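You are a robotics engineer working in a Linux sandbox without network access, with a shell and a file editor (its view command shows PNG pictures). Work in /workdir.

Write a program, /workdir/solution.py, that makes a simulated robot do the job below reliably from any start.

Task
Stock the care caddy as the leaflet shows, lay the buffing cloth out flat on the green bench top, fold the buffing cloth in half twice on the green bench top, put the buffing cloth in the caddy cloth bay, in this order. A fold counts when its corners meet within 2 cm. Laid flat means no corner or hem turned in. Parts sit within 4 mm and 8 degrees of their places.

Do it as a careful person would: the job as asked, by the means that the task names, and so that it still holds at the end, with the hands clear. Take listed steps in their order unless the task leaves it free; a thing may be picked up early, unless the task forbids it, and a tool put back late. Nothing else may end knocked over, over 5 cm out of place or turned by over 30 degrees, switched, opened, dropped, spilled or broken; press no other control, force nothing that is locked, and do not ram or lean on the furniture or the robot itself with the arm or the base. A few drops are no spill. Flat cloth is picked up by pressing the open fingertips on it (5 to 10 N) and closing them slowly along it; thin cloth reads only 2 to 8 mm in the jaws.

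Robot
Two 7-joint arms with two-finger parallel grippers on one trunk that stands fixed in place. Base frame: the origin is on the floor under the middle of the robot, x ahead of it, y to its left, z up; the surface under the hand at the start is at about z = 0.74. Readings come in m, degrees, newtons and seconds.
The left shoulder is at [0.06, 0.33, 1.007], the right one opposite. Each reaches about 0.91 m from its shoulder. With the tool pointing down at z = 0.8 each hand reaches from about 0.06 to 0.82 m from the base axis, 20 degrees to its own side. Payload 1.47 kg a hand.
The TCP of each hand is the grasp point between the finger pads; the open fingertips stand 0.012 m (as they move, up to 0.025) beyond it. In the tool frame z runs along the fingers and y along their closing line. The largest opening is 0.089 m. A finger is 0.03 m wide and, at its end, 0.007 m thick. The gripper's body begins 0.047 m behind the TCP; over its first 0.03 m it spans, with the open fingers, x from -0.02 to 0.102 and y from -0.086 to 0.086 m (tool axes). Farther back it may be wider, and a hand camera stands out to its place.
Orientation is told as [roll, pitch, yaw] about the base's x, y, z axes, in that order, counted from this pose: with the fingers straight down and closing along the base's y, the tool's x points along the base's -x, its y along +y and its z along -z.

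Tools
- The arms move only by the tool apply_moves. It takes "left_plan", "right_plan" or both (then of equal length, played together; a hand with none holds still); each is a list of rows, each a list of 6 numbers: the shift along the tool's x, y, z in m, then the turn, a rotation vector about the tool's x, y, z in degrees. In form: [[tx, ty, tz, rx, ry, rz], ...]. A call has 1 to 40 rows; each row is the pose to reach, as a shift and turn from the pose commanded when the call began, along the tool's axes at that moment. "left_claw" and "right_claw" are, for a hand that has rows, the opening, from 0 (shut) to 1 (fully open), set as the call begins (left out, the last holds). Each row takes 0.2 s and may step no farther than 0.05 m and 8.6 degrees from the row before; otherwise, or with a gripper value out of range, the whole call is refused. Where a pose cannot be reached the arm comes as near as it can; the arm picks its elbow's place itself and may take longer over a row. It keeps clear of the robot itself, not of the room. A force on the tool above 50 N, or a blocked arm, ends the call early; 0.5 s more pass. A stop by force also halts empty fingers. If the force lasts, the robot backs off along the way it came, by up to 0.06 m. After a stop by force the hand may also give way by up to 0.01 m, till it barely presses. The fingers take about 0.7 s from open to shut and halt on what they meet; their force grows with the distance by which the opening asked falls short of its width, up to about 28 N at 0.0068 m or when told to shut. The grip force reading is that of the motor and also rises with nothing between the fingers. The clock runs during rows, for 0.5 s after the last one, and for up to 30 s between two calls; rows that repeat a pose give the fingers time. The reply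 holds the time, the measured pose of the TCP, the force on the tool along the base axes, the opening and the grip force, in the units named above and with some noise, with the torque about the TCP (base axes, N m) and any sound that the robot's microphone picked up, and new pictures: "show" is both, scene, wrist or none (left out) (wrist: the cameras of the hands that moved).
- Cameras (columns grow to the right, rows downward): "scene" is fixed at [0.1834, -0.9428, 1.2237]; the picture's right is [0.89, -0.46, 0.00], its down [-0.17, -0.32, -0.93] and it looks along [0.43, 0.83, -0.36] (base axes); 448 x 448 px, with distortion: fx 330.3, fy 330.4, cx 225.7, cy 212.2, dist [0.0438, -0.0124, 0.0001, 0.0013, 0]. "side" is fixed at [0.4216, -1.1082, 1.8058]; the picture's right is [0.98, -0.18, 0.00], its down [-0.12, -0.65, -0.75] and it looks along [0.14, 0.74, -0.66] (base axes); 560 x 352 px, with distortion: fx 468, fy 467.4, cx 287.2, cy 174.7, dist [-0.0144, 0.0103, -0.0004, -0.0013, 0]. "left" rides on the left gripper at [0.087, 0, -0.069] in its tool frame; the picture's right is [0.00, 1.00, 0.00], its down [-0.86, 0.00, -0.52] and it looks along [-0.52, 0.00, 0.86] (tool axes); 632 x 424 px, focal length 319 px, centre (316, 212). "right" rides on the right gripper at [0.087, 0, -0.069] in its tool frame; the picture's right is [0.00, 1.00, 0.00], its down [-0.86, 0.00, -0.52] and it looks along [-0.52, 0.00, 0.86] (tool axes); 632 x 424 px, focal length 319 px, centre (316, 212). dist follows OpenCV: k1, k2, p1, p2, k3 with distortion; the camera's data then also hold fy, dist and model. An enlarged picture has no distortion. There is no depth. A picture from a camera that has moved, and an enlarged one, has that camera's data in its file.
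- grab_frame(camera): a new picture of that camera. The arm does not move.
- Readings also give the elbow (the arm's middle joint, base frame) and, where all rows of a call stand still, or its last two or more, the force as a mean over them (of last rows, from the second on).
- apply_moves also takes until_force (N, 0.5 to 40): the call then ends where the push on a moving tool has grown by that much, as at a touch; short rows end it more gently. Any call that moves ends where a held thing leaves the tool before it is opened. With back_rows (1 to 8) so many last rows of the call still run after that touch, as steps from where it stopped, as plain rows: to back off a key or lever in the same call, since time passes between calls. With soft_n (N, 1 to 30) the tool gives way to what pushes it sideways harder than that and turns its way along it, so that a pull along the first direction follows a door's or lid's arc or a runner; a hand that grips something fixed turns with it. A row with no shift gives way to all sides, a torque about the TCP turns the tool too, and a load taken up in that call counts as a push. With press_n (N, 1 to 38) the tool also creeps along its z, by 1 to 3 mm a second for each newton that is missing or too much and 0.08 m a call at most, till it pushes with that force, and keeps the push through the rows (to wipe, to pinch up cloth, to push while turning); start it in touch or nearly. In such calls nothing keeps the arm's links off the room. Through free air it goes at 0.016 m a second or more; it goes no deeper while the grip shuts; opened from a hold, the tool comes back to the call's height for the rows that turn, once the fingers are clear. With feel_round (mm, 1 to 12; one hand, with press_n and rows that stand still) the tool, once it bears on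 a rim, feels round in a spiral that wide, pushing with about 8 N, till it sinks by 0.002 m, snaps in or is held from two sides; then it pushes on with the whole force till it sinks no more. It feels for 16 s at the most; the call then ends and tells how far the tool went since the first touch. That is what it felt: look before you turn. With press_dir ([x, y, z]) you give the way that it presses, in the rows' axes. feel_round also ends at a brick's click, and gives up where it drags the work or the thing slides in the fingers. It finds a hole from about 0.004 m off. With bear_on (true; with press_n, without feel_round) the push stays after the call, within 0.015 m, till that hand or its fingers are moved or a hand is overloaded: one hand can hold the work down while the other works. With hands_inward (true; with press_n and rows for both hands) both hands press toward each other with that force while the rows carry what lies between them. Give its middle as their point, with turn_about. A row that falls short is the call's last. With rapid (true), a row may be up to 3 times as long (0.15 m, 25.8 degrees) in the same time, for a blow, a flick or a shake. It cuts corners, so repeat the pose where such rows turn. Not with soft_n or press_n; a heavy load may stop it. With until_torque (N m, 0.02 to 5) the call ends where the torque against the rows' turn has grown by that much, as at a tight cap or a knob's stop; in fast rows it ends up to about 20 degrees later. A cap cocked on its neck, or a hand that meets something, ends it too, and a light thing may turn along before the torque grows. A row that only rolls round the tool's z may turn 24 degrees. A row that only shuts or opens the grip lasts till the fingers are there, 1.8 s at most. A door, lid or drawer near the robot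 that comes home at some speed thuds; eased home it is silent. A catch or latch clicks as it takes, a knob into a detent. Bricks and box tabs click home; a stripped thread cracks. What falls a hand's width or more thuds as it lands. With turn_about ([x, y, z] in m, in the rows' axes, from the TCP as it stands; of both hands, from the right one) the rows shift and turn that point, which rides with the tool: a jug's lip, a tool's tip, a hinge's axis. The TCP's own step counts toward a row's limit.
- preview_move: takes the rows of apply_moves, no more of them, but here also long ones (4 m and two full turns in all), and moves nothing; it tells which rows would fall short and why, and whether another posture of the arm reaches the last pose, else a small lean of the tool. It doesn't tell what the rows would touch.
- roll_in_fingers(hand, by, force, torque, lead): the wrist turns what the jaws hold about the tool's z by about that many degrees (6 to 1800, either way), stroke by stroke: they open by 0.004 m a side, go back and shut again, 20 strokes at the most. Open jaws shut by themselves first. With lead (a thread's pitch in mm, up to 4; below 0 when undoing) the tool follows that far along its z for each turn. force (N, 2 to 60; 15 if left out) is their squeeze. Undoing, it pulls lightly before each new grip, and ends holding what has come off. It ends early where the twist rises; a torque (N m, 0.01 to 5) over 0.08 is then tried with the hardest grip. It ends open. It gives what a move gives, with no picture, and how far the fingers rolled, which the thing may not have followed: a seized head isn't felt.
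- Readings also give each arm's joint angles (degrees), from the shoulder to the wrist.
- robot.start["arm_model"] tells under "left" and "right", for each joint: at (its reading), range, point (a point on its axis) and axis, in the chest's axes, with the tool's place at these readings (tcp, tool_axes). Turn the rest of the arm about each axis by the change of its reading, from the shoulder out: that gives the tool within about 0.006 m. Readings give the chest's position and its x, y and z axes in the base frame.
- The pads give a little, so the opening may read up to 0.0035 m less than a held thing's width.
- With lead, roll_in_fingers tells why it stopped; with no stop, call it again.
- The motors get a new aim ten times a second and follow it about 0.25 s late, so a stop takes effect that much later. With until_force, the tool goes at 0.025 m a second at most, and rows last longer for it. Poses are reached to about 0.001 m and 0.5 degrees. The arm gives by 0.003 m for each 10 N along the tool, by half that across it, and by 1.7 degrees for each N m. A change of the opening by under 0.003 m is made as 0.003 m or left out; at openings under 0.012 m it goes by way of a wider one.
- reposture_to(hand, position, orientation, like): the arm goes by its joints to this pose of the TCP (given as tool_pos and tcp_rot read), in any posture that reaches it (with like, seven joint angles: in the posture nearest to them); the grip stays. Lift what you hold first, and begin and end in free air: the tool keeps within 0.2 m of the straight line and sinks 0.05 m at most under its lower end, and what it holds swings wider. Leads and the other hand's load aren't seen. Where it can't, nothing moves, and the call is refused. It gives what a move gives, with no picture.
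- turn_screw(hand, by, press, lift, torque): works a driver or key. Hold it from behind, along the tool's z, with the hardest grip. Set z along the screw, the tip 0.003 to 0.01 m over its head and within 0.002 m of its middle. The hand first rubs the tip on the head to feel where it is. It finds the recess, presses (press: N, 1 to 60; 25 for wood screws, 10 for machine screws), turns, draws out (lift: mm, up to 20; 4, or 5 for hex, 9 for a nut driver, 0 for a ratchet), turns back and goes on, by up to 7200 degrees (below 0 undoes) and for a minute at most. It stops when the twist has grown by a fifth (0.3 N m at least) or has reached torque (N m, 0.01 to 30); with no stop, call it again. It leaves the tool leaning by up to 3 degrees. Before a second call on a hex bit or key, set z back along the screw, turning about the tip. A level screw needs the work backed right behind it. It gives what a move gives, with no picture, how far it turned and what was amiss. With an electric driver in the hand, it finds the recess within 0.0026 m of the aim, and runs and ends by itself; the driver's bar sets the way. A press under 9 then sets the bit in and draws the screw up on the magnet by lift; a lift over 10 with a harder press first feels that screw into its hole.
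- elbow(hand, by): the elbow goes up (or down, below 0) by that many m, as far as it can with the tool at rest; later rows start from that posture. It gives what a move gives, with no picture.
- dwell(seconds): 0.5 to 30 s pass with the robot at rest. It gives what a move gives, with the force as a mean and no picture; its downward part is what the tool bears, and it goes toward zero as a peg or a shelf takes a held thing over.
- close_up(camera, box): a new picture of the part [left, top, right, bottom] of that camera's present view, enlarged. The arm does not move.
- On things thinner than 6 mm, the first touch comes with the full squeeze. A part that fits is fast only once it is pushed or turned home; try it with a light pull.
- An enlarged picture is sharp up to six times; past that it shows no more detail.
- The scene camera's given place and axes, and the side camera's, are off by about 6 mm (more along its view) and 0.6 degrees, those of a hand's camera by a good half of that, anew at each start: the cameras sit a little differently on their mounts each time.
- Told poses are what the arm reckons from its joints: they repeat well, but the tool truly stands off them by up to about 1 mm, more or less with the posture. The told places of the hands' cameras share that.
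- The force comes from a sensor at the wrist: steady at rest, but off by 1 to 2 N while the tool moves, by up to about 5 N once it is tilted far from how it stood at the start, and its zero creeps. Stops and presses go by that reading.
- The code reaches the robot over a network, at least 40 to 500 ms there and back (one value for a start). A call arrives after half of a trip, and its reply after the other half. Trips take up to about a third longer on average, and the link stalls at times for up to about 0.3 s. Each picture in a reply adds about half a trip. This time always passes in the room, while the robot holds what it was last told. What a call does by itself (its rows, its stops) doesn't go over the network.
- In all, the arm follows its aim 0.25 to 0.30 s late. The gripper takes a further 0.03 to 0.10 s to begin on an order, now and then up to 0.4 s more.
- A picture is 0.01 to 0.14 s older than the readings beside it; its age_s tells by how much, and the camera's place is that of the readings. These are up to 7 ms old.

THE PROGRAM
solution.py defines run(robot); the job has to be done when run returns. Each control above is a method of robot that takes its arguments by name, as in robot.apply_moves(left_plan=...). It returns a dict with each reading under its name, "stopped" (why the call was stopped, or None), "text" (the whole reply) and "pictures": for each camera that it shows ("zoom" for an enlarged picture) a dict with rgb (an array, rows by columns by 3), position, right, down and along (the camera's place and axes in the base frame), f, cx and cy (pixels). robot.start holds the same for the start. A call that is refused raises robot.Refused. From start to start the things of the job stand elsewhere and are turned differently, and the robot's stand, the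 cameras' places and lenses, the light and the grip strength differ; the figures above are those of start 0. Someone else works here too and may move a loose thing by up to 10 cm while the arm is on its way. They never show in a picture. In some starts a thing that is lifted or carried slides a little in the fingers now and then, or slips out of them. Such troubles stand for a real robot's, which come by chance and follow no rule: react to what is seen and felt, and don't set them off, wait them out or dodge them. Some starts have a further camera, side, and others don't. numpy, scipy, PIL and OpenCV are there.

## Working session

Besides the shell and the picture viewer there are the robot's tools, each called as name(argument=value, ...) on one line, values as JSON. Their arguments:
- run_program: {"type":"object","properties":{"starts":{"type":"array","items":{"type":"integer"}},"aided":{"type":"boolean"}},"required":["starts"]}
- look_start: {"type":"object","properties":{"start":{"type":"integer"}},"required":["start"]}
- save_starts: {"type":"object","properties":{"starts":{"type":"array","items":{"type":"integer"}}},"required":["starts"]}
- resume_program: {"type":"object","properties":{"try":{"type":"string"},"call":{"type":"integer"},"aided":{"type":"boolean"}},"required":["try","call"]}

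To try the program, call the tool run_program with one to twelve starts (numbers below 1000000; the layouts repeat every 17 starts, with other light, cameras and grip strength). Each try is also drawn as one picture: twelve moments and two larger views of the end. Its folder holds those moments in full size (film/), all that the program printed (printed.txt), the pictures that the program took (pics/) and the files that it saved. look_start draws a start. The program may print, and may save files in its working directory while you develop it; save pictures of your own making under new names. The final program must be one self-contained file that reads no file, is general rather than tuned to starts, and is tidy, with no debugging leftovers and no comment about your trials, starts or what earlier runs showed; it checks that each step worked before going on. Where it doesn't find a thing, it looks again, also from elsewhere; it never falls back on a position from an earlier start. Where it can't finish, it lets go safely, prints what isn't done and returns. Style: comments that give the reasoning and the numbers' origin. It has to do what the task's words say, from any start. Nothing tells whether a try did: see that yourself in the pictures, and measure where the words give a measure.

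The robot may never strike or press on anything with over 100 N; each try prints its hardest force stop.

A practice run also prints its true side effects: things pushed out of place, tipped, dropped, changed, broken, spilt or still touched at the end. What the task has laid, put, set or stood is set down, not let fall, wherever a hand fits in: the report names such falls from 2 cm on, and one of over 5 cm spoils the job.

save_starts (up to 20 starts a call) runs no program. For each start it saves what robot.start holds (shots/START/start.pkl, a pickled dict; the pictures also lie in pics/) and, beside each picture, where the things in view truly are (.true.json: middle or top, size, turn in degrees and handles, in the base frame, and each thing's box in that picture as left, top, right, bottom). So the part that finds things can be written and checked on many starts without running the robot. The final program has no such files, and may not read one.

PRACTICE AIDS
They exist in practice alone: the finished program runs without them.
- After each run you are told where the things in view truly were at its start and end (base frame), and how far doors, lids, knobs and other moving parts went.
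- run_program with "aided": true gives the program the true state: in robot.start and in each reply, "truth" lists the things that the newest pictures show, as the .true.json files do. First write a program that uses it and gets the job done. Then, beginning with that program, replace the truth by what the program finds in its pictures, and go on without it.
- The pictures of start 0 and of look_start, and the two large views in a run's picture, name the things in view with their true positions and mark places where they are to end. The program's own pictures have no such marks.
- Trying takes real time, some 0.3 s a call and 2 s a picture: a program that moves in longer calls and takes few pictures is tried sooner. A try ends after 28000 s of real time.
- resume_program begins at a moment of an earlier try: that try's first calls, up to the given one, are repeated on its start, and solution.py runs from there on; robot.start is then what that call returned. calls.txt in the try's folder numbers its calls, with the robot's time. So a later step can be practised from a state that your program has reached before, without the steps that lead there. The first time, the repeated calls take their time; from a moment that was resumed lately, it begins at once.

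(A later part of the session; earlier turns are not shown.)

```bash
cd /workdir; cat dev/a_motion.py
```

```text
import contextlib
import itertools

import cv2
import numpy as np
from scipy import ndimage, optimize
from scipy.spatial.distance import cdist
from scipy.spatial.transform import Rotation

HANDS = ("left", "right")
OTHER = {"left": "right", "right": "left"}
UP = np.array([0.0, 0.0, 1.0])
BENCH = 0.74                                # height of the bench top, as given

# ---------------------------------------------------------------------------
# The hand, from the robot's description
# ---------------------------------------------------------------------------
FINGERS_DOWN = np.diag([-1.0, 1.0, -1.0])   # tool axes at roll = pitch = yaw = 0
FULL_OPENING = 0.089
CAMERA_AT = np.array([0.087, 0.0, -0.069])  # in the tool's frame


class Failed(Exception):
    """A step could not be done; the text says which."""


def tip_length(opening):
    """How far the fingertips stand beyond the TCP. They swing on links, from
    0.012 m when open to 0.025 m (the values between: touched on the bench)."""
    return float(np.interp(opening, [0.0, 0.022, 0.044, 0.067, 0.089],
                           [0.0242, 0.025, 0.0237, 0.0195, 0.012]))


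def hand_boxes(opening):
    """The hand as boxes (two corners each, tool frame), measured in pictures
    of one hand taken by the other. The first ten are the fingers and their links."""
    tip, pad = tip_length(opening), opening / 2
    finger = [(0.0, 0.008, 0.008), (0.008, 0.040, 0.014), (0.040, 0.052, 0.024),
              (0.052, 0.064, 0.033), (0.064, 0.095, 0.044)]     # from and to (behind the tip), thickness
    boxes = [[(-0.016, side * pad, tip - end), (0.016, side * (pad + thick), tip - start)]
             for side in (1, -1) for start, end, thick in finger]
    boxes += [[(-0.024, -0.053, -0.100), (0.030, 0.053, -0.047)],     # body
              [(-0.038, -0.053, -0.190), (0.038, 0.053, -0.100)],
              [(-0.058, -0.016, -0.122), (-0.030, 0.016, -0.080)],    # box on its back
              [(0.030, -0.006, -0.130), (0.075, 0.006, -0.090)],      # the camera and its stalk
              [(0.073, -0.016, -0.100), (0.112, 0.016, -0.063)]]
    return np.array(boxes)


def box_points(box, spacing):
    """Points on a box's faces, corners included, at most `spacing` apart."""
    counts = np.ceil(np.abs(box[1] - box[0]) / spacing).astype(int) + 1
    index = np.indices(counts).reshape(3, -1).T
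    index = index[((index == 0) | (index == counts - 1)).any(1)]
    return box[0] + index / (counts - 1) * (box[1] - box[0])


def hand_points(opening, spacing=0.011):
    return np.vstack([box_points(box, spacing) for box in hand_boxes(opening)])


class Block:
    """An obstacle: a box whose upright edges are rounded by `radius`, so also a cylinder."""

    def __init__(self, centre, axes, half, radius=0.0):
        self.centre, self.axes, self.half, self.radius = centre, axes, np.array(half), radius

    def points(self):
        return self.centre + box_points(np.array([-self.half, self.half]), 0.05) @ self.axes.T

    def distance(self, points):
        beyond = np.maximum(np.abs((points - self.centre) @ self.axes) - self.half, 0)
        sideways = np.maximum(np.hypot(beyond[..., 0], beyond[..., 1]) - self.radius, 0)
        return np.hypot(sideways, beyond[..., 2])


def turn(axis, angle):
    """Rotation matrix about a unit axis, angle in radians (Rodrigues)."""
    x, y, z = axis
    cross = np.array([[0, -z, y], [z, 0, -x], [-y, x, 0]])
    return np.eye(3) + np.sin(angle) * cross + (1 - np.cos(angle)) * cross @ cross


def rotvec(matrix):
    return Rotation.from_matrix(matrix).as_rotvec()


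def heading(degrees):
    """Level unit vector at that angle from the base's x."""
    return np.array([np.cos(np.radians(degrees)), np.sin(np.radians(degrees)), 0.0])


def bearing(vector):
    return float(np.degrees(np.arctan2(vector[1], vector[0])))


def wrap(degrees, period=360.0):
    return (degrees + period / 2) % period - period / 2


def unit(vector):
    return np.asarray(vector, float) / max(np.linalg.norm(vector), 1e-9)


def at(xy, z):
    return np.array([xy[0], xy[1], z], float)


def attitude(yaw, lean=0.0, toward=0.0):
    """Tool axes: fingers down, turned by yaw, then leant so that the tips
    swing by `lean` degrees toward the heading `toward`."""
    return (turn(np.cross(heading(toward), UP), np.radians(lean))
            @ turn(UP, np.radians(yaw)) @ FINGERS_DOWN)


# ---------------------------------------------------------------------------
# Kinematics. The robot does not keep its arms off the room, so every path is
# first played through on this model.
# ---------------------------------------------------------------------------
class Chain:
    """One arm, built from robot.start["arm_model"]."""

    HAND = hand_points(0.06, spacing=0.035)

    def __init__(self, model, chest):
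        self.zero = np.radians(model["at"])
        self.limits = np.radians(model["range"])
        self.points = np.array(model["point"]) + chest
        self.axes = np.array([unit(a) for a in model["axis"]])
        self.tcp = np.array(model["tcp"]) + chest
        self.tool = np.array(model["tool_axes"]).T
        self.shoulder = self.points[0]

    def forward(self, q):
        """TCP, tool axes, and each joint's point and axis at the angles q."""
        rot, shift = np.eye(3), np.zeros(3)
        points, axes = np.empty((7, 3)), np.empty((7, 3))
        for i in range(7):
            points[i] = rot @ self.points[i] + shift
            axes[i] = rot @ self.axes[i]
            rot = rot @ turn(self.axes[i], q[i] - self.zero[i])
            shift = points[i] - rot @ self.points[i]
        return rot @ self.tcp + shift, rot @ self.tool, points, axes

    @staticmethod
    def swivel(points):
        """Angle of the elbow about the line shoulder-wrist; 0 is on top, and
        it grows toward the robot's left."""
        line = unit(points[4] - points[0])
        left = unit(np.cross(UP, line))
        elbow = points[3] - points[0]
        return np.arctan2(elbow @ left, elbow @ np.cross(line, left))

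    def solve(self, q, pos, rot, swivel=None, rounds=8):
        """Joint angles for a pose by least-norm steps from q, which is how
        the robot itself picks its elbow. None if the pose is not reached."""
        q = np.array(q, float)
        for _ in range(rounds):
            p, r, points, axes = self.forward(q)
            error = np.r_[pos - p, rotvec(rot @ r.T)]
            jac = np.vstack([np.cross(axes, p - points).T, axes.T])
            if swivel is not None:
                now = self.swivel(points)
                slope = [(self.swivel(self.forward(q + 1e-4 * e)[2]) - now) / 1e-4
                         for e in np.eye(7)]
                jac = np.vstack([jac, 0.2 * np.array(slope)])
                error = np.r_[error, 0.2 * (swivel - now)]
            if np.abs(error).max() < 3e-4:
                return q
            step = jac.T @ np.linalg.solve(jac @ jac.T + 1e-5 * np.eye(len(error)), error)
            q += step * min(1.0, 0.4 / np.abs(step).max())
        return None

    def posture(self, pos, rot, swivel, like=None):
        """Joint angles with the elbow above, swung by `swivel` (radians). The shoulder's three
        joints can put it there in two ways; the one is taken that is nearer to the angles `like`."""
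        azimuth = np.radians(bearing(pos - self.shoulder))
        sense = self.axes[0][2]        # the left arm counts its odd joints the other way
        side = np.sign(swivel)
        seed = np.array([sense * (azimuth + 1.3 * side), 0.5 * abs(side),
                         -sense * 1.3 * side, 1.9, 0.0, 1.2, 0.0])
        r = self.forward(seed)[1]
        seed[6] = sense * np.arctan2(rot[:, 0] @ r[:, 1], rot[:, 0] @ r[:, 0])
        q = self.solve(seed, pos, rot, swivel, rounds=40)
        if q is None:
            return None
        twins = np.array([q, np.r_[q[0] + np.pi, -q[1], q[2] + np.pi, q[3:]]])
        twins[:, 0::2] = wrap(twins[:, 0::2], 2 * np.pi)
        if like is None or np.argmin(np.abs(twins - like)[:, :3].sum(1)) == 0:
            return twins[0]
        return self.solve(twins[1], pos, rot, swivel)

    def spheres(self, q):
        """Centres and radii of spheres round the links and on the hand. The
        housings at the elbow stand 0.115 m out to one side, those at the wrist 0.08 m."""
        p, r, points, axes = self.forward(q)
        elbow, wrist = points[3], points[4]
        housing = elbow + 0.07 * axes[3]
        arm = [elbow, housing, points[2], 0.6 * housing + 0.4 * wrist, 0.3 * elbow + 0.7 * wrist,
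               wrist + 0.035 * axes[5], wrist - 0.035 * axes[5], points[6]]
        return (np.vstack([arm, p - 0.21 * r[:, 2], p + self.HAND @ r.T]),
                np.r_[np.full(9, 0.048), np.zeros(len(self.HAND))])


def between(start, goal, share, spin):
    """The pose part of the way from start to goal. `spin` adds whole turns
    about the fingers' axis, to go round the way that joint 7 has room for."""
    (p0, r0), (p1, r1) = start, goal
    axis = np.cross(r0[:, 2], r1[:, 2])
    swing = np.arctan2(np.linalg.norm(axis), r0[:, 2] @ r1[:, 2])
    axis = unit(axis)
    rest = (turn(axis, swing) @ r0).T @ r1
    twist = np.arctan2(rest[1, 0], rest[0, 0]) + 2 * np.pi * spin
    return (p0 + share * (p1 - p0), turn(axis, share * swing) @ r0 @ turn(UP, share * twist),
            np.degrees(np.hypot(swing, twist)))


class Rig:
    """The robot, moved by poses in the base frame."""

    # Swivels of the elbows to choose from, the usual one first. The left elbow leans inward, away
    # from the wall, and so far that the upper arm does not pass the upright, where it could flip.
    SWIVELS = {"left": np.radians([-30, -45, -60, -15, -75, 20, 40]), "right": np.radians([0, -25, -50, 20])}
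    # Room kept to the joints' ends (degrees): near them the robot swings its elbow.
    MARGIN = np.radians([[12, 12, 12, 22, 12, 12, 35], [12, 12, 12, 10, 12, 12, 35]])

    def __init__(self, robot):
        self.robot = robot
        self.now = robot.start
        chest = np.array(robot.start["chest position"])
        self.chain = {h: Chain(robot.start["arm_model"][h], chest) for h in HANDS}
        self.mount = {h: np.zeros(6) for h in HANDS}   # the cameras' errors, once measured
        self.light = {}                                # the green top's colour in each
        self.wall_y = None
        self.obstacles = []      # Blocks that the whole arm keeps off

    def call(self, name, **args):
        reply = getattr(self.robot, name)(**args)
        if "left_tool_pos" in reply:
            self.now = reply
        return reply

    def pose(self, hand):
        rot = Rotation.from_euler("xyz", self.now[hand + "_tcp_rot"], degrees=True)
        return np.array(self.now[hand + "_tool_pos"]), rot.as_matrix() @ FINGERS_DOWN

    def joints(self):
        return {h: np.radians(self.now[h + "_joint angles"]) for h in HANDS}

    def opening(self, hand):
        return self.now[hand + "_gripper_width"]

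    # -- planning -------------------------------------------------------------
    def off_the_room(self, centres, radii):
        """The least distance of these spheres from the wall and the obstacles."""
        wall = np.inf if self.wall_y is None else (self.wall_y - centres[:, 1] - radii).min()
        return min([wall] + [(block.distance(centres) - radii).min() for block in self.obstacles])

    def room(self, joints, hands):
        """The least distance of these arms from the wall, the obstacles and the other arm. The
        robot itself halts where a link comes within 0.03 m of the other arm, so that much is taken off."""
        spheres = {h: self.chain[h].spheres(joints[h]) for h in HANDS}
        (left, left_radii), (right, right_radii) = spheres.values()
        link = (left_radii[:, None] + right_radii) > 0
        least = (cdist(left, right) - left_radii[:, None] - right_radii - np.where(link, 0.035, 0.012)).min()
        return min([least] + [self.off_the_room(*spheres[h]) for h in hands])

    def slack(self, joints, hands):
        """The least room that any joint has beyond its margin (radians). An upper arm that
        comes upright with the elbow bent sideways can flip over, so that counts as an end too."""
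        least = np.inf
        for q, limits in ((joints[h], self.chain[h].limits) for h in hands):
            upright = max(abs(q[1]) - np.radians(15), 0.6 - abs(np.sin(q[2])))
            least = min(least, upright, (np.array([q - limits[:, 0], limits[:, 1] - q]) - self.MARGIN).min())
        return least

    def follow(self, joints, rows, lenient=False):
        """Joint angles after the hands' rows, or None if an arm falls short or comes
        too near a joint's end or an obstacle (unless it is leaving). What was planned
        is done leniently, as an elbow is never quite where the plan had it."""
        slack = min(self.slack(joints, rows) - 0.03, 0) - 0.12 * lenient
        room = min(self.room(joints, rows) - 0.004, 0.008) - 0.004 * lenient
        joints = dict(joints)
        for poses in zip(*rows.values()):
            for hand, pose in zip(rows, poses):
                joints[hand] = self.chain[hand].solve(joints[hand], *pose)
                if joints[hand] is None:
                    return None
            if self.slack(joints, rows) < slack or self.room(joints, rows) < room:
                return None
        return joints

    def way(self, paths, joints=None, lenient=False):
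        """The whole turns about the fingers (see `between`) with which the hands get along
        their paths, and the joint angles then; None for both if they can't."""
        joints = joints or self.joints()
        starts = {h: self.chain[h].forward(joints[h])[:2] for h in paths}
        for turns in itertools.product((0, 1, -1), repeat=len(paths)):
            spins = dict(zip(paths, turns))
            end = self.follow(joints, self.rows(starts, paths, 0.05, 12.0, spins), lenient)
            if end is not None:
                return spins, end
        return None, None

    def harmless(self, paths):
        """Whether the arms touch nothing on these paths, though they may fall short or swing their elbows."""
        for hand, poses in self.rows({h: self.pose(h) for h in paths}, paths, 0.01, 4.0).items():
            chain, q = self.chain[hand], self.joints()[hand]
            least = min(self.off_the_room(*chain.spheres(q)) - 0.002, 0.02)
            for pose in poses:
                nearer = chain.solve(q, *pose)
                q = q if nearer is None else nearer
                if self.off_the_room(*chain.spheres(q)) < least:
                    return False
        return True

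    def postures(self, poses, choices=None, room=0.012):
        """One after another, the joint angles that put these hands at their poses with that much room."""
        found = {h: {} for h in poses}
        orders = itertools.product(*(range(len(self.SWIVELS[h][:choices])) for h in poses))
        for order in sorted(orders, key=sum):
            joints = self.joints()
            for hand, i in zip(poses, order):
                if i not in found[hand]:
                    usual = found[hand].get(0)
                    q = self.chain[hand].posture(*poses[hand], self.SWIVELS[hand][i], usual)
                    # The elbow has to get there from its usual place without the upper arm passing the upright.
                    found[hand][i] = None if i and q is not None and q[1] * usual[1] < 0 and abs(usual[1]) > 0.26 else q
                joints[hand] = found[hand][i]
                if found[hand].get(0) is None:      # out of reach, whatever the elbow does
                    return
            if all(q is not None for q in joints.values()):
                if self.slack(joints, poses) >= 0 and self.room(joints, poses) >= room:
                    yield joints

    def rehearsals(self, paths, choices=None, room=0.012):
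        """One after another, the joint angles at the paths' first poses from which the hands get through the rest."""
        starts = {h: path[0] for h, path in paths.items()}
        rows = self.rows(starts, {h: path[1:] for h, path in paths.items()}, 0.06, 15.0)
        return (joints for joints in self.postures(starts, choices, room) if self.follow(joints, rows) is not None)

    def rehearse(self, paths, choices=None):
        return next(self.rehearsals(paths, choices), None)

    def fits(self, hand, poses):
        """Whether the hand, in its usual posture, can go through these poses."""
        return self.rehearse({hand: poses}, choices=1) is not None

    @staticmethod
    def rows(starts, paths, step, degrees, spins=None):
        """The hands' paths, cut alike into rows of at most step and degrees."""
        here = dict(starts)
        rows = {h: [] for h in paths}
        for i in range(len(next(iter(paths.values())))):
            spin = {h: spins[h] if spins and i == 0 else 0 for h in paths}
            count = max(max(np.linalg.norm(paths[h][i][0] - here[h][0]) / step,
                            between(here[h], paths[h][i], 0, spin[h])[2] / degrees) for h in paths)
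            count = max(1, int(np.ceil(count)))
            for h in paths:
                rows[h] += [between(here[h], paths[h][i], k / count, spin[h])[:2]
                            for k in range(1, count + 1)]
                here[h] = paths[h][i]
        return rows

    # -- moving ---------------------------------------------------------------
    def play(self, paths, step=0.04, degrees=8.0, hold=0, grip=None, anyway=False, **options):
        """Move the hands together through their lists of (position, axes).
        `anyway` is for short moves, such as letting go, that need not go well as long as they are harmless."""
        spins = self.way(paths)[0] or self.way(paths, lenient=True)[0]
        if spins is None and not (anyway and self.harmless(paths)):
            raise Failed(f"there is no clear way for the {' and '.join(paths)} arm")
        starts = {h: self.pose(h) for h in paths}
        rows = {h: r + r[-1:] * hold for h, r in self.rows(starts, paths, step, degrees, spins).items()}
        for first in range(0, len(next(iter(rows.values()))), 40):
            for h in paths:
                pos, rot = starts[h]
                part = rows[h][first:first + 40]
                options[h + "_plan"] = [np.r_[(p - pos) @ rot, np.degrees(rotvec(rot.T @ r))].tolist()
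                                        for p, r in part]
                if grip is not None:
                    options[h + "_claw"] = float(np.clip(grip / FULL_OPENING, 0, 1))
                starts[h] = part[-1]
            reply = self.call("apply_moves", **options)
            if reply["stopped"]:
                break
        return reply

    def go(self, hand, pos, rot=None, **options):
        rot = self.pose(hand)[1] if rot is None else rot
        return self.play({hand: [(np.asarray(pos, float), rot)]}, **options)

    def grip(self, hands, opening, rows=1, **options):
        """Set the opening (m) with the arms at rest."""
        for h in [hands] if isinstance(hands, str) else hands:
            options[h + "_plan"] = [[0.0] * 6] * rows
            options[h + "_claw"] = float(np.clip(opening / FULL_OPENING, 0, 1))
        return self.call("apply_moves", **options)

    def swing_elbow(self, hand, goal=None, tolerance=8.0):
        """Bring the elbow to where it is at the joint angles `goal`, or to its usual place. The robot goes there
        by its joints; the tool then dips by 15 mm in a step of 25 degrees, or by 2.5 mm in one of 10. From a posture of
        another kind it swings wide, which is only done high above the things: False if it is not done for that reason."""
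        chain, (pos, rot), joints = self.chain[hand], self.pose(hand), self.joints()
        now = chain.swivel(chain.forward(joints[hand])[2])
        swivel = self.SWIVELS[hand][0] if goal is None else chain.swivel(chain.forward(goal)[2])
        last = chain.posture(pos, rot, swivel, goal)
        if last is None or np.abs(last - joints[hand]).max() < np.radians(tolerance):
            return True
        if self.slack({**joints, hand: last}, [hand]) < -0.2 or self.room({**joints, hand: last}, [hand]) < 0:
            return True
        steps, step = [joints[hand]], np.radians(10 if pos[2] < BENCH + 0.07 else 25)
        for value in np.linspace(now, swivel, int(np.ceil(abs(swivel - now) / step)) + 1)[1:-1]:
            q = chain.solve(steps[-1], pos, rot, value, rounds=30)
            if q is not None and self.slack({hand: q}, [hand]) > -0.15:
                steps.append(q)
        steps.append(last)
        for passed in (np.linspace(a, b, 9) for a, b in zip(steps, steps[1:])):
            swept = np.array([chain.spheres(q)[0][-len(chain.HAND):] for q in passed])
            room = min(self.room({**joints, hand: q}, [hand]) for q in passed)
            if np.abs(swept - swept[0]).max() > 0.03 and (swept[..., 2].min() < BENCH + 0.14 or room < -0.03):
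                return False
        try:
            for q in steps[1:]:
                self.call("reposture_to", hand=hand, position=pos.tolist(),
                          orientation=list(self.now[hand + "_tcp_rot"]), like=np.degrees(q).tolist())
        except self.robot.Refused:
            pass        # nothing has moved then, and the next move is checked from where the elbow is
        return True

    def prepare(self, paths):
        """Swing the elbows, if need be, so that the hands get along these paths. False if they can't."""
        if self.way(paths)[0] is not None:
            return True
        room = min(self.room(self.joints(), paths) - 0.004, 0.012)
        for joints in itertools.islice(self.rehearsals({h: [self.pose(h)] + p for h, p in paths.items()}, room=room), 3):
            for hand in paths:
                self.swing_elbow(hand, joints[hand], 2.0)
            if self.way(paths)[0] is not None:
                return True
        return self.way(paths, lenient=True)[0] is not None

    def insist(self, *choices, **options):
        """A short move that has to be made: the first of these paths that is clear, or else is harmless."""
        tests = (lambda paths: self.way(paths, lenient=True)[0], self.prepare, self.harmless)
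        return self.play(next((paths for test in tests for paths in choices if test(paths)), choices[0]), anyway=True, **options)
```

```bash
cd /workdir; N=245 TOP=1 python3 dev/story.py 100/54:0:330 100/59 100/61:0:230 100/66:0:225; for s in 54 59; do grep -E "chose|shut|stretched|laid|join" runs/100_start$s/log.txt | sed -E 's/ F\[[^]]*\]//g; s/ sw-?[0-9]+//g' | cut -c1-150 | head -36; done
```

```text
45
#121 t=191 shut l[622, 253, 743] yaw168 ln0 w6.8
#128 t=204 join [451, 68, 742] [854]
#137 t=220 shut r[427, 94, 743] yaw247 ln0 w2.3
#139 t=228 stretched l[325, 333, 1017] yaw270 ln0 w2.9 r[325, 31, 1016] yaw270 ln0 w2.3
#141 t=233 laid l[575, 331, 757] yaw270 ln0 w2.9 r[576, 32, 756] yaw270 ln0 w2.3
#150 t=247 chose [441, 196, 742] [643, 17, 742] [1000, 12] [0, 1, 250]
#159 t=268 shut r[622, 75, 746] yaw138 ln10 w4.9 l[483, 199, 745] yaw130 ln10 w3.2
#161 t=274 stretched l[326, 245, 1019] yaw90 ln10 w3.2 r[325, 43, 1020] yaw90 ln20 w4.9
#163 t=280 laid r[574, 43, 758] yaw90 ln10 w4.9 l[575, 241, 759] yaw90 ln10 w3.2
#172 t=295 chose [645, 268, 742] [663, 9, 742] [18, 1000] [0, -1, 230]
#181 t=328 shut r[631, 34, 744] yaw300 ln1 w4.0 l[616, 249, 743] yaw274 ln1 w3.2
#183 t=332 stretched l[636, 255, 1012] yaw270 ln1 w3.2 r[634, 39, 1015] yaw271 ln10 w4.0
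#185 t=337 laid r[404, 32, 756] yaw270 ln0 w4.0 l[405, 251, 757] yaw270 ln0 w3.2
#194 t=351 chose [359, 258, 742] [299, -11, 742] [1000, 6] [0, 1, 250]
#201 t=368 shut r[342, 38, 748] yaw258 ln10 w4.3 l[386, 224, 746] yaw257 ln10 w8.5
#203 t=373 stretched l[325, 242, 1019] yaw270 ln10 w3.2 r[325, 43, 1019] yaw270 ln10 w4.3
#205 t=378 laid r[575, 43, 758] yaw270 ln10 w4.3 l[575, 239, 759] yaw270 ln10 w3.2
#214 t=393 chose [617, 268, 742] [680, -12, 742] [42, 1000] [0, -1, 230]
#220 t=419 shut r[650, 25, 748] yaw253 ln1 w8.5 l[587, 238, 744] yaw282 ln0 w3.6
#222 t=424 stretched l[634, 264, 1016] yaw270 ln0 w3.6 r[635, 38, 1018] yaw271 ln10 w5.9
#224 t=429 laid r[405, 31, 757] yaw270 ln0 w5.9 l[404, 259, 756] yaw270 ln0 w3.6
#233 t=443 chose [550, 189, 742] [451, -16, 742] [1000, 28] [0, -1, 230]
#240 t=459 shut r[431, 18, 746] yaw244 ln10 w3.6 l[510, 179, 745] yaw246 ln10 w10.4
#242 t=464 stretched l[635, 230, 1018] yaw270 ln10 w10.1 r[634, 42, 1022] yaw270 ln20 w3.6
#244 t=469 laid r[405, 41, 759] yaw270 ln10 w3.6 l[405, 225, 759] yaw270 ln10 w10.1
#267 t=503 chose [318, 246, 742] [316, -46, 742] [1000, 1000] [0, 1, 340]
#275 t=527 shut r[344, -24, 742] yaw291 ln1 w2.9 l[354, 231, 745] yaw272 ln0 w2.0
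#277 t=531 stretched l[324, 297, 1015] yaw270 ln0 w2.0 r[326, 32, 1013] yaw270 ln0 w2.9
#279 t=538 laid r[575, 32, 757] yaw270 ln0 w2.9 l[576, 293, 756] yaw270 ln0 w2.0
#324 t=606 chose [647, 26, 742] [355, 18, 742] [1000, 1000] [0, -1, 230]
#335 t=639 shut r[368, 52, 743] yaw177 ln0 w3.2 l[629, 60, 742] yaw187 ln0 w2.9
#337 t=645 stretched l[634, 308, 1014] yaw270 ln0 w2.9 r[634, 41, 1015] yaw270 ln10 w2.9
#339 t=649 laid r[404, 32, 756] yaw270 ln0 w2.9 l[404, 303, 756] yaw270 ln0 w2.9
#113 t=168 shut l[592, 362, 743] yaw308 ln0 w2.9
#147 t=237 chose [479, 382, 742] [494, 107, 742] [1000, 1000] [0, 1, 220]
#158 t=266 shut r[523, 123, 743] yaw276 ln0 w2.1 l[508, 355, 746] yaw290 ln0 w3.6
#160 t=273 stretched l[380, 383, 1017] yaw270 ln0 w2.9 r[379, 82, 1016] yaw270 ln0 w2.1
#162 t=277 laid r[600, 81, 756] yaw270 ln0 w2.1 l[600, 380, 756] yaw270 ln0 w2.9
#182 t=321 shut l[685, 73, 750] yaw209 ln30 w2.9
#220 t=396 chose [481, 422, 742] [390, 158, 742] [1000, 0] [45, 1, 220]
#229 t=419 shut r[424, 176, 745] yaw116 ln0 w2.9 l[498, 393, 743] yaw211 ln0 w5.7
#231 t=424 stretched l[380, 319, 1016] yaw225 ln0 w3.1 r[380, 81, 1015] yaw135 ln0 w2.3
#233 t=428 laid r[600, 81, 757] yaw135 ln0 w2.3 l[601, 316, 756] yaw225 ln0 w3.1
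#244 t=442 chose [545, 321, 742] [596, 80, 742] [1000, 1000] [0, 1, 160]
#250 t=467 shut r[615, 112, 750] yaw121 ln10 w5.2 l[581, 296, 744] yaw274 ln10 w2.9
#252 t=473 stretched l[411, 300, 1019] yaw270 ln10 w2.9 r[410, 92, 1017] yaw90 ln10 w4.7
#254 t=478 laid r[569, 93, 759] yaw90 ln10 w4.7 l[570, 297, 759] yaw270 ln10 w2.9
#271 t=512 shut l[629, 34, 744] yaw268 ln0 w7.5
#287 t=548 chose [485, 420, 742] [587, 149, 742] [1000, 84] [0, 1, 160]
#295 t=573 shut r[572, 214, 751] yaw291 ln20 w7.5 l[523, 363, 747] yaw286 ln10 w6.5
#297 t=579 stretched l[411, 271, 1018] yaw270 ln10 w6.0 r[410, 92, 1017] yaw270 ln10 w7.3
#299 t=583 laid r[570, 92, 759] yaw270 ln10 w7.3 l[569, 269, 759] yaw270 ln10 w6.0
#317 t=613 shut l[658, 287, 745] yaw205 ln0 w7.3
#321 t=623 join [397, 145, 742] [950]
#329 t=638 shut r[431, 161, 743] yaw268 ln0 w10.9
```

View /workdir/v/a.png

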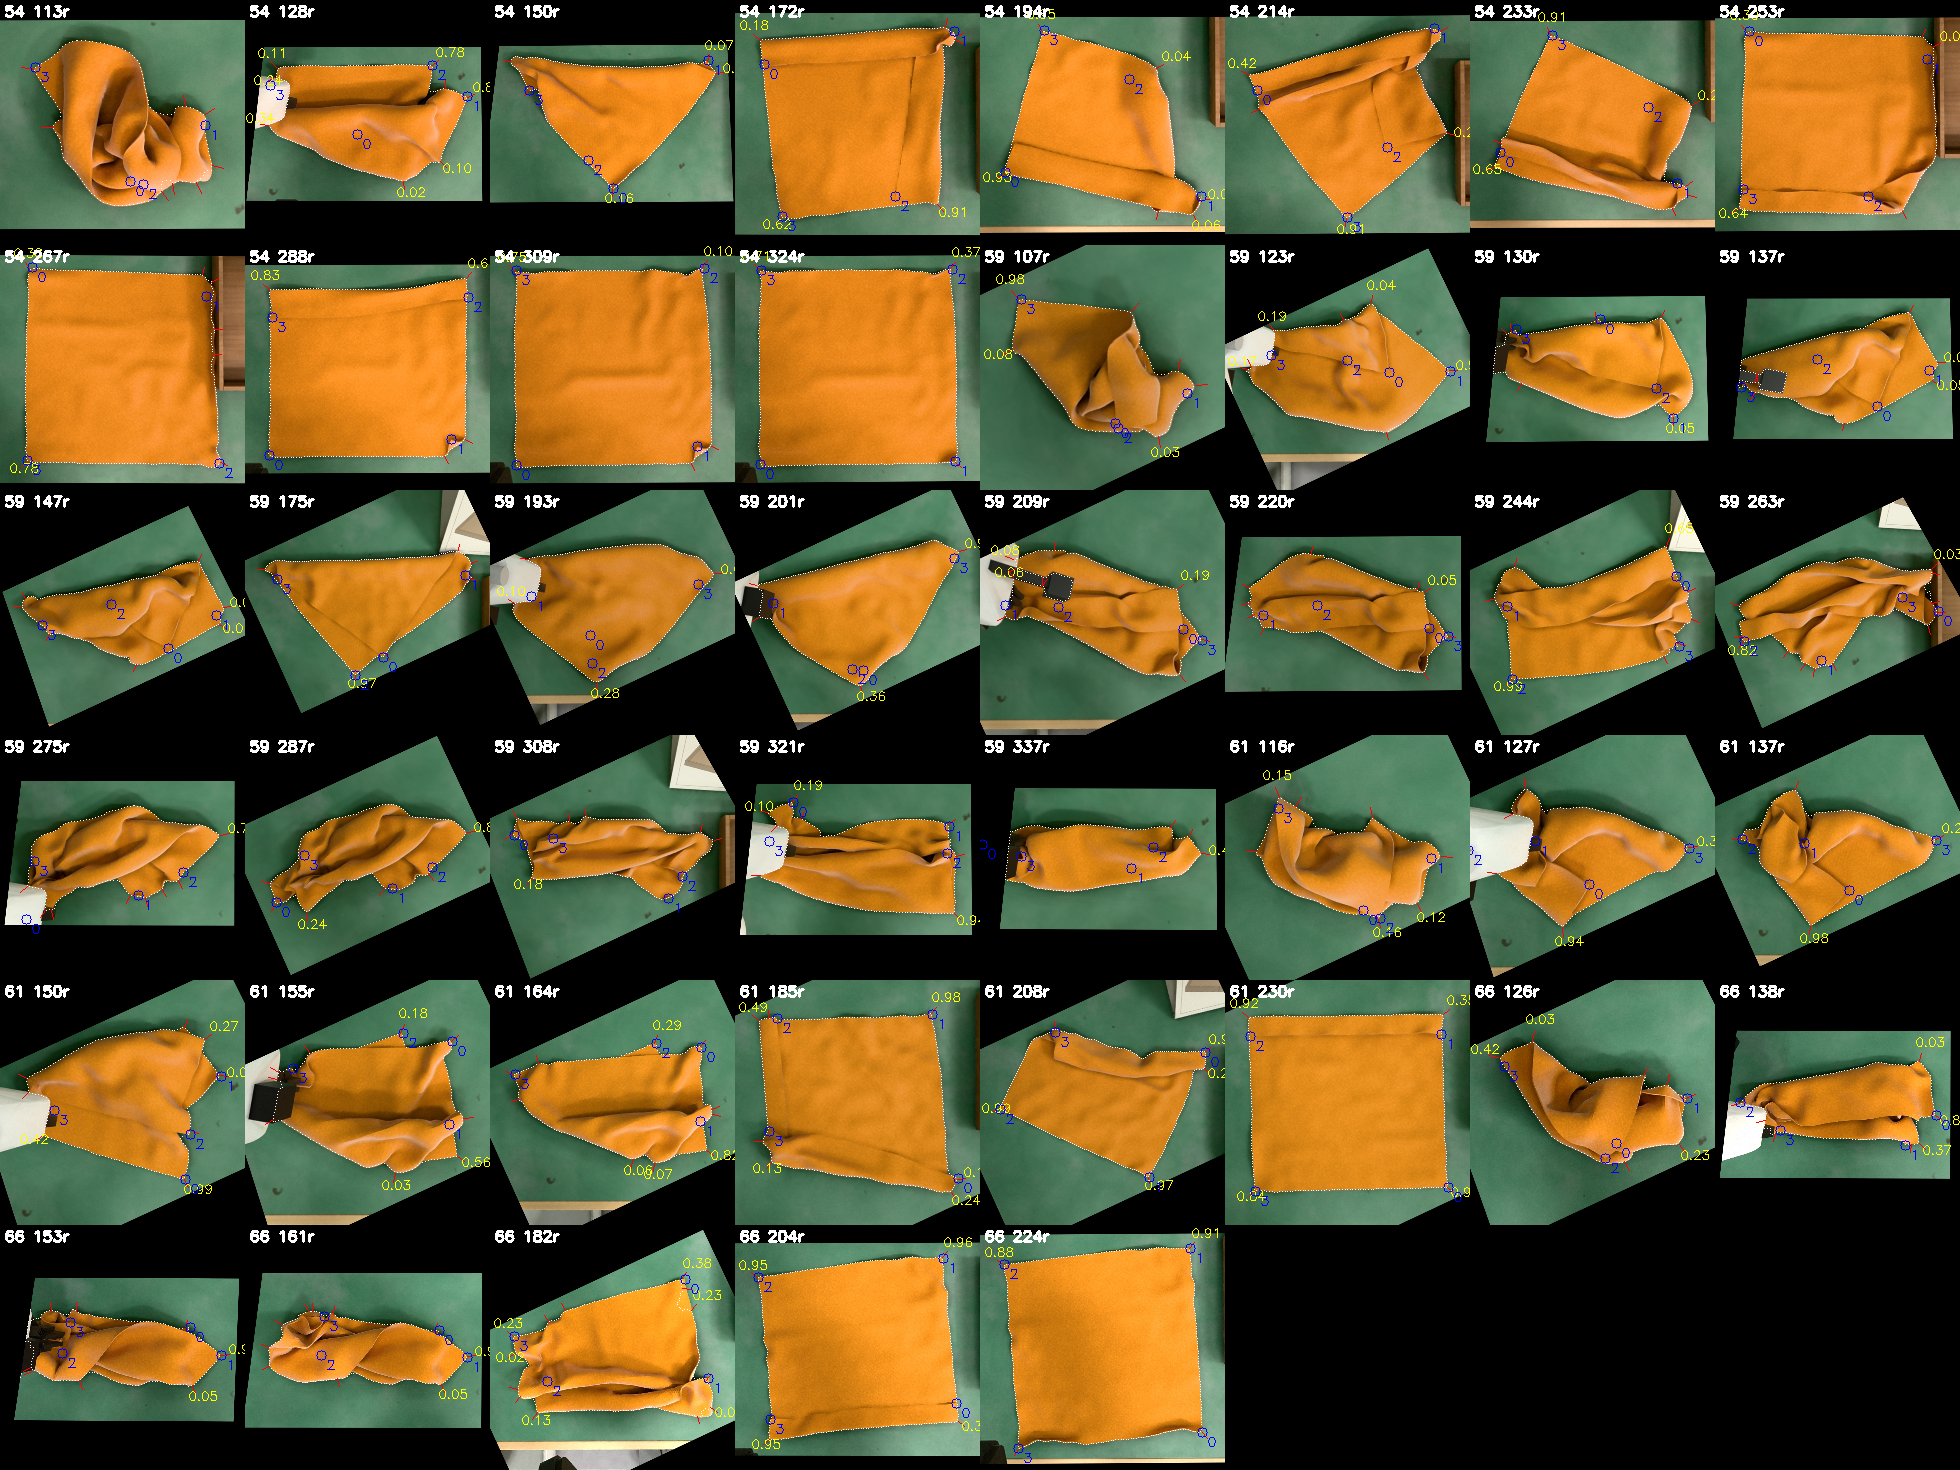

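```bash
cd /workdir; S=280x187 python3 dev/rows.py 079 080 081 082 086 056 061 064 2>&1 | cut -c1-200 | head -90
```

```text
079 {'taken': 0.055, 'at': (2, 3, 4)}
#5 t=416 LOOK folds=2 open=0.26 whole=True sides [148, 147, 151, 156] stray 7 mid [589, 252] truth [[659, 327, 746], [654, 319, 747], [658, 319, 741], [661, 321, 745]] 0.27 0.76 apart 9
#16 t=436 scoop l[594, 232, 743] yaw178 ln2 sw-30 F[-0.1, -1.0, 4.9] w11.2
c2 [[68, 24, -99], [65, 25, -85], [57, 8, -110], [54, 17, -106]] 31 0.0103
c3 [[73, 58, -79], [69, 50, -72], [70, 59, -87], [72, 59, -81]] 18 0.0103
c4 [[73, 43, -82], [69, 34, -78], [71, 46, -84], [74, 43, -83]] 14 0.0103
   ! 32 left hand out of reach, approached as far as the arm can: row 1 (row 1: the arm is stretched; short by 0.006 m and 0.0 degrees)
#32 t=455 scoop l[582, -171, 755] yaw180 ln0 sw-34 F[-0.3, 0.2, 0.6] w55.6
#40 t=466 LOOK folds=2 open=0.22 whole=True sides [140, 11960, 10410, 1555] stray 11814 mid [579, -135] truth [[657, -75, 752], [655, -86, 753], [654, -72, 747], [656, -74, 750]] 0.25 0.769 apart 15

080 {'taken': 0.055, 'at': (2, 3, 4), 'side': 'A'}
#5 t=521 LOOK folds=2 open=0.25 whole=True sides [149, 146, 147, 149] stray 4 mid [493, 125] truth [[564, 57, 743], [567, 57, 741], [560, 54, 753], [564, 51, 750]] 0.25 0.756 apart 14
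#16 t=542 scoop l[476, 123, 744] yaw90 ln2 sw-33 F[-1.6, 0.6, 5.6] w8.0
c2 [[56, -24, -97], [57, -27, -102], [70, 5, -85], [69, 6, -99]] 38 0.0048
c3 [[71, 53, -79], [62, 59, -82], [72, 49, -69], [70, 60, -75]] 19 0.0048
c4 [[72, 35, -84], [65, 41, -84], [71, 30, -78], [71, 40, -83]] 14 0.0048
#32 t=558 scoop l[531, -130, 751] yaw180 ln0 sw-56 F[-0.2, -0.1, -0.3] w54.7
#40 t=569 LOOK folds=2 open=0.21 whole=True sides [124, 126, 133, 156] stray 18 mid [528, -82] truth [[605, -30, 747], [598, -26, 748], [602, -30, 759], [605, -26, 756]] 0.23 0.776 apart 12

081 {'n': 2}
#5 t=416 LOOK folds=2 open=0.26 whole=True sides [148, 147, 151, 156] stray 7 mid [589, 252] truth [[659, 327, 746], [654, 319, 747], [658, 319, 741], [661, 321, 745]] 0.27 0.76 apart 9
#6 t=423 away [590, 177, 740] [10, -91, -13]
#16 t=437 scoop l[593, 231, 743] yaw178 ln2 sw-30 F[-0.6, -0.4, 5.0] w11.2
c1 [[70, 22, -98], [67, 23, -84], [61, 3, -110], [56, 15, -106]] 33 0.0103
c3 [[-56, 73, -77], [-49, 69, -70], [-56, 74, -83], [-55, 75, -79]] 16 0.0096
c6 [[-77, 73, -9], [-66, 69, -7], [-77, 75, -13], [-75, 76, -10]] 14 0.0096
#28 t=452 laid l[600, -136, 760] yaw270 ln0 sw-49 F[-0.3, 0.7, 2.2] w9.6
   ! 31 left hand out of reach, approached as far as the arm can: row 1 (row 1: the arm is stretched; short by 0.005 m and 0.0 degrees)
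   ! 32 left hand out of reach, approached as far as the arm can: row 1 (row 1: the arm is stretched; short by 0.008 m and 0.0 degrees)
#39 t=467 LOOK folds=2 open=0.23 whole=True sides [10769, 141, 3098, 13861] stray 10622 mid [588, -137] truth [[523, -63, 752], [534, -67, 753], [523, -61, 747], [525, -60, 750]] 0.26 0.768 apart 14

082 {'n': 2}
#5 t=521 LOOK folds=2 open=0.25 whole=True sides [148, 147, 147, 149] stray 4 mid [493, 125] truth [[564, 57, 743], [567, 57, 741], [560, 54, 753], [564, 51, 750]] 0.25 0.756 apart 14
#6 t=526 away [493, 199, 740] [10, 91, -13]
#15 t=539 scoop l[497, 143, 743] yaw182 ln2 sw-29 F[0.3, 0.9, 5.2] w6.0
c1 [[59, 10, -100], [55, 13, -108], [68, -23, -86], [64, -21, -102]] 44 0.006
c3 [[-23, -51, -75], [-15, -43, -87], [-61, -66, -68], [-29, -46, -83]] 55 0.0053
c6 [[-87, -62, -14], [-81, -46, -14], [-76, -68, 5], [-95, -60, -3]] 29 0.0053
#27 t=552 laid l[552, -87, 761] yaw90 ln0 sw-29 F[0.9, -0.3, 3.4] w5.3
#39 t=568 LOOK folds=2 open=0.22 whole=True sides [153, 143, 143, 117] stray 9 mid [525, -85] truth [[464, -150, 747], [471, -133, 747], [471, -156, 767], [456, -147, 757]] 0.23 0.774 apart 30

086 #5 t=903 LOOK folds=2 open=0.26 whole=True sides [150, 148, 150, 153] stray 4 mid [504, 340] truth [[573, 415, 742], [575, 415, 749], [566, 411, 749], [570, 412, 741]] 0.27 0.758 apart 11
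{'axis': 1}
right -1.851360898617159
[[553, 426, 743], [555, 426, 748], [551, 416, 749], [550, 423, 741]] 12
0 [[513, 409, 780], [528, 410, 787], [522, 404, 798], [502, 399, 775]] 31 [([501.0, 347.0, 837.0], 0.0069)]
1 [[542, -2, 768], [556, 0, 772], [550, -1, 783], [529, -11, 767]] 30 [([533.0, -35.0, 846.0], 0.0069)]
[[544, 3, 747], [593, 6, 747], [583, 5, 772], [524, -10, 747]] 71
[[548, 0, 747], [605, 22, 747], [594, 20, 751], [528, -10, 747]] 83
#42 t=955 LOOK folds=2 open=0.17 whole=True sides [127, 84, 157, 140] stray 24 mid [546, -39] truth [[547, -1, 748], [604, 21, 747], [595, 20, 749], [528, -10, 747]] 0.21 0.803 apart 82

056 #4 t=352 LOOK folds=1 open=0.51 whole=True sides [149, 292, 149, 297] stray 8 mid [593, 165] truth [[665, 19, 745], [664, 15, 742], [660, 310, 742], [662, 310, 749]] 0.51 0.752 apart 7
#5 t=356 fold [-90, 1]
#15 t=372 shut l[596, 173, 743] yaw181 ln1 sw-32 F[-1.9, 1.2, 12.1] w10.0
#18 t=378 laid l[579, 78, 748] yaw180 ln0 sw-32 F[0.0, 0.3, 1.6] w10.0
#30 t=394 LOOK folds=2 open=0.27 whole=True sides [156, 147, 151, 165] stray 21 mid [581, 112] truth [[658, 169, 741], [633, 199, 741], [651, 180, 747], [649, 181, 753]] 0.28 0.761 apart 39
#30 t=394 away [0]
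#38 t=413 shut r[583, 80, 745] yaw182 ln0 sw1 F[-0.4, 0.0, 9.8] w7.9
#40 t=417 laid r[583, -163, 758] yaw180 ln0 sw2 F[0.6, 3.0, 8.8] w7.2
#51 t=431 LOOK folds=2 open=0.15 whole=True sides [147, 98, 148, 78] stray 34 mid [583, -124] truth [[667, -84, 784], [643, -73, 786], [655, -93, 777], [652, -94, 779]] 0.18 0.792 apart 26

061 {}
#5 t=416 LOOK folds=2 open=0.26 whole=True sides [148, 147, 151, 156] stray 7 mid [589, 251] truth [[659, 327, 746], [654, 319, 747], [658, 319, 741], [661, 321, 745]] 0.27 0.76 apart 9
s [[661, 325, 745], [658, 315, 746], [659, 318, 741], [662, 319, 744]] [0.0163] [[593.0, 207.0, 743.0]]
under [[660, 336, 745], [660, 323, 747], [659, 328, 741], [662, 330, 744]] [0.0304] [[593.0, 214.0, 752.0]]
shut [[661, 345, 746], [662, 325, 747], [660, 337, 741], [663, 339, 745]] [0.0032] [[593.0, 215.0, 752.0]]
c3 [[661, 301, 788], [658, 303, 810], [663, 286, 789], [658, 298, 789]] [] []
c7 [[656, -66, 747], [661, -85, 751], [657, -91, 747], [657, -88, 749]] [0.0032] [[590.0, -185.0, 765.0]]
#30 t=452 laid l[590, -185, 765] yaw180 ln10 sw-38 F[-0.8, 0.5, 3.4] w3.2
#40 t=466 LOOK folds=2 open=0.25 whole=True sides [149, 142, 145, 160] stray 8 mid [587, -148] truth [[655, -70, 749], [658, -90, 751], [657, -91, 747], [657, -88, 749]] 0.27 0.775 apart 21
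True True

064 {'side': 180}
#5 t=416 LOOK folds=2 open=0.26 whole=True sides [148, 147, 151, 156] stray 7 mid [588, 252] truth [[659, 327, 746], [654, 319, 747], [658, 319, 741], [661, 321, 745]] 0.27 0.76 apart 9
s [[657, 329, 745], [657, 319, 747], [656, 321, 741], [659, 323, 744]] [0.0163] [[547.0, 251.0, 743.0]]
under [[670, 328, 745], [670, 318, 747], [669, 320, 741], [672, 321, 744]] [0.0304] [[555.0, 252.0, 752.0]]
shut [[671, 328, 745], [671, 318, 747], [670, 320, 741], [673, 322, 744]] [0.0108] [[554.0, 252.0, 751.0]]
c3 [[632, 322, 795], [637, 308, 794], [606, 318, 789], [623, 321, 794]] [] []
c7 [[659, -87, 748], [662, -97, 749], [653, -98, 747], [658, -95, 748]] [0.0036] [[534.0, -137.0, 761.0]]
#31 t=454 laid l[534, -137, 761] yaw270 ln0 sw-34 F[0.3, 0.3, 1.6] w3.6
#41 t=467 LOOK folds=2 open=0.24 whole=True sides [148, 134, 148, 150] stray 12 mid [581, -147] truth [[658, -87, 748], [655, -93, 751], [653, -98, 747], [659, -96, 748]] 0.25 0.772 apart 12
True True
```

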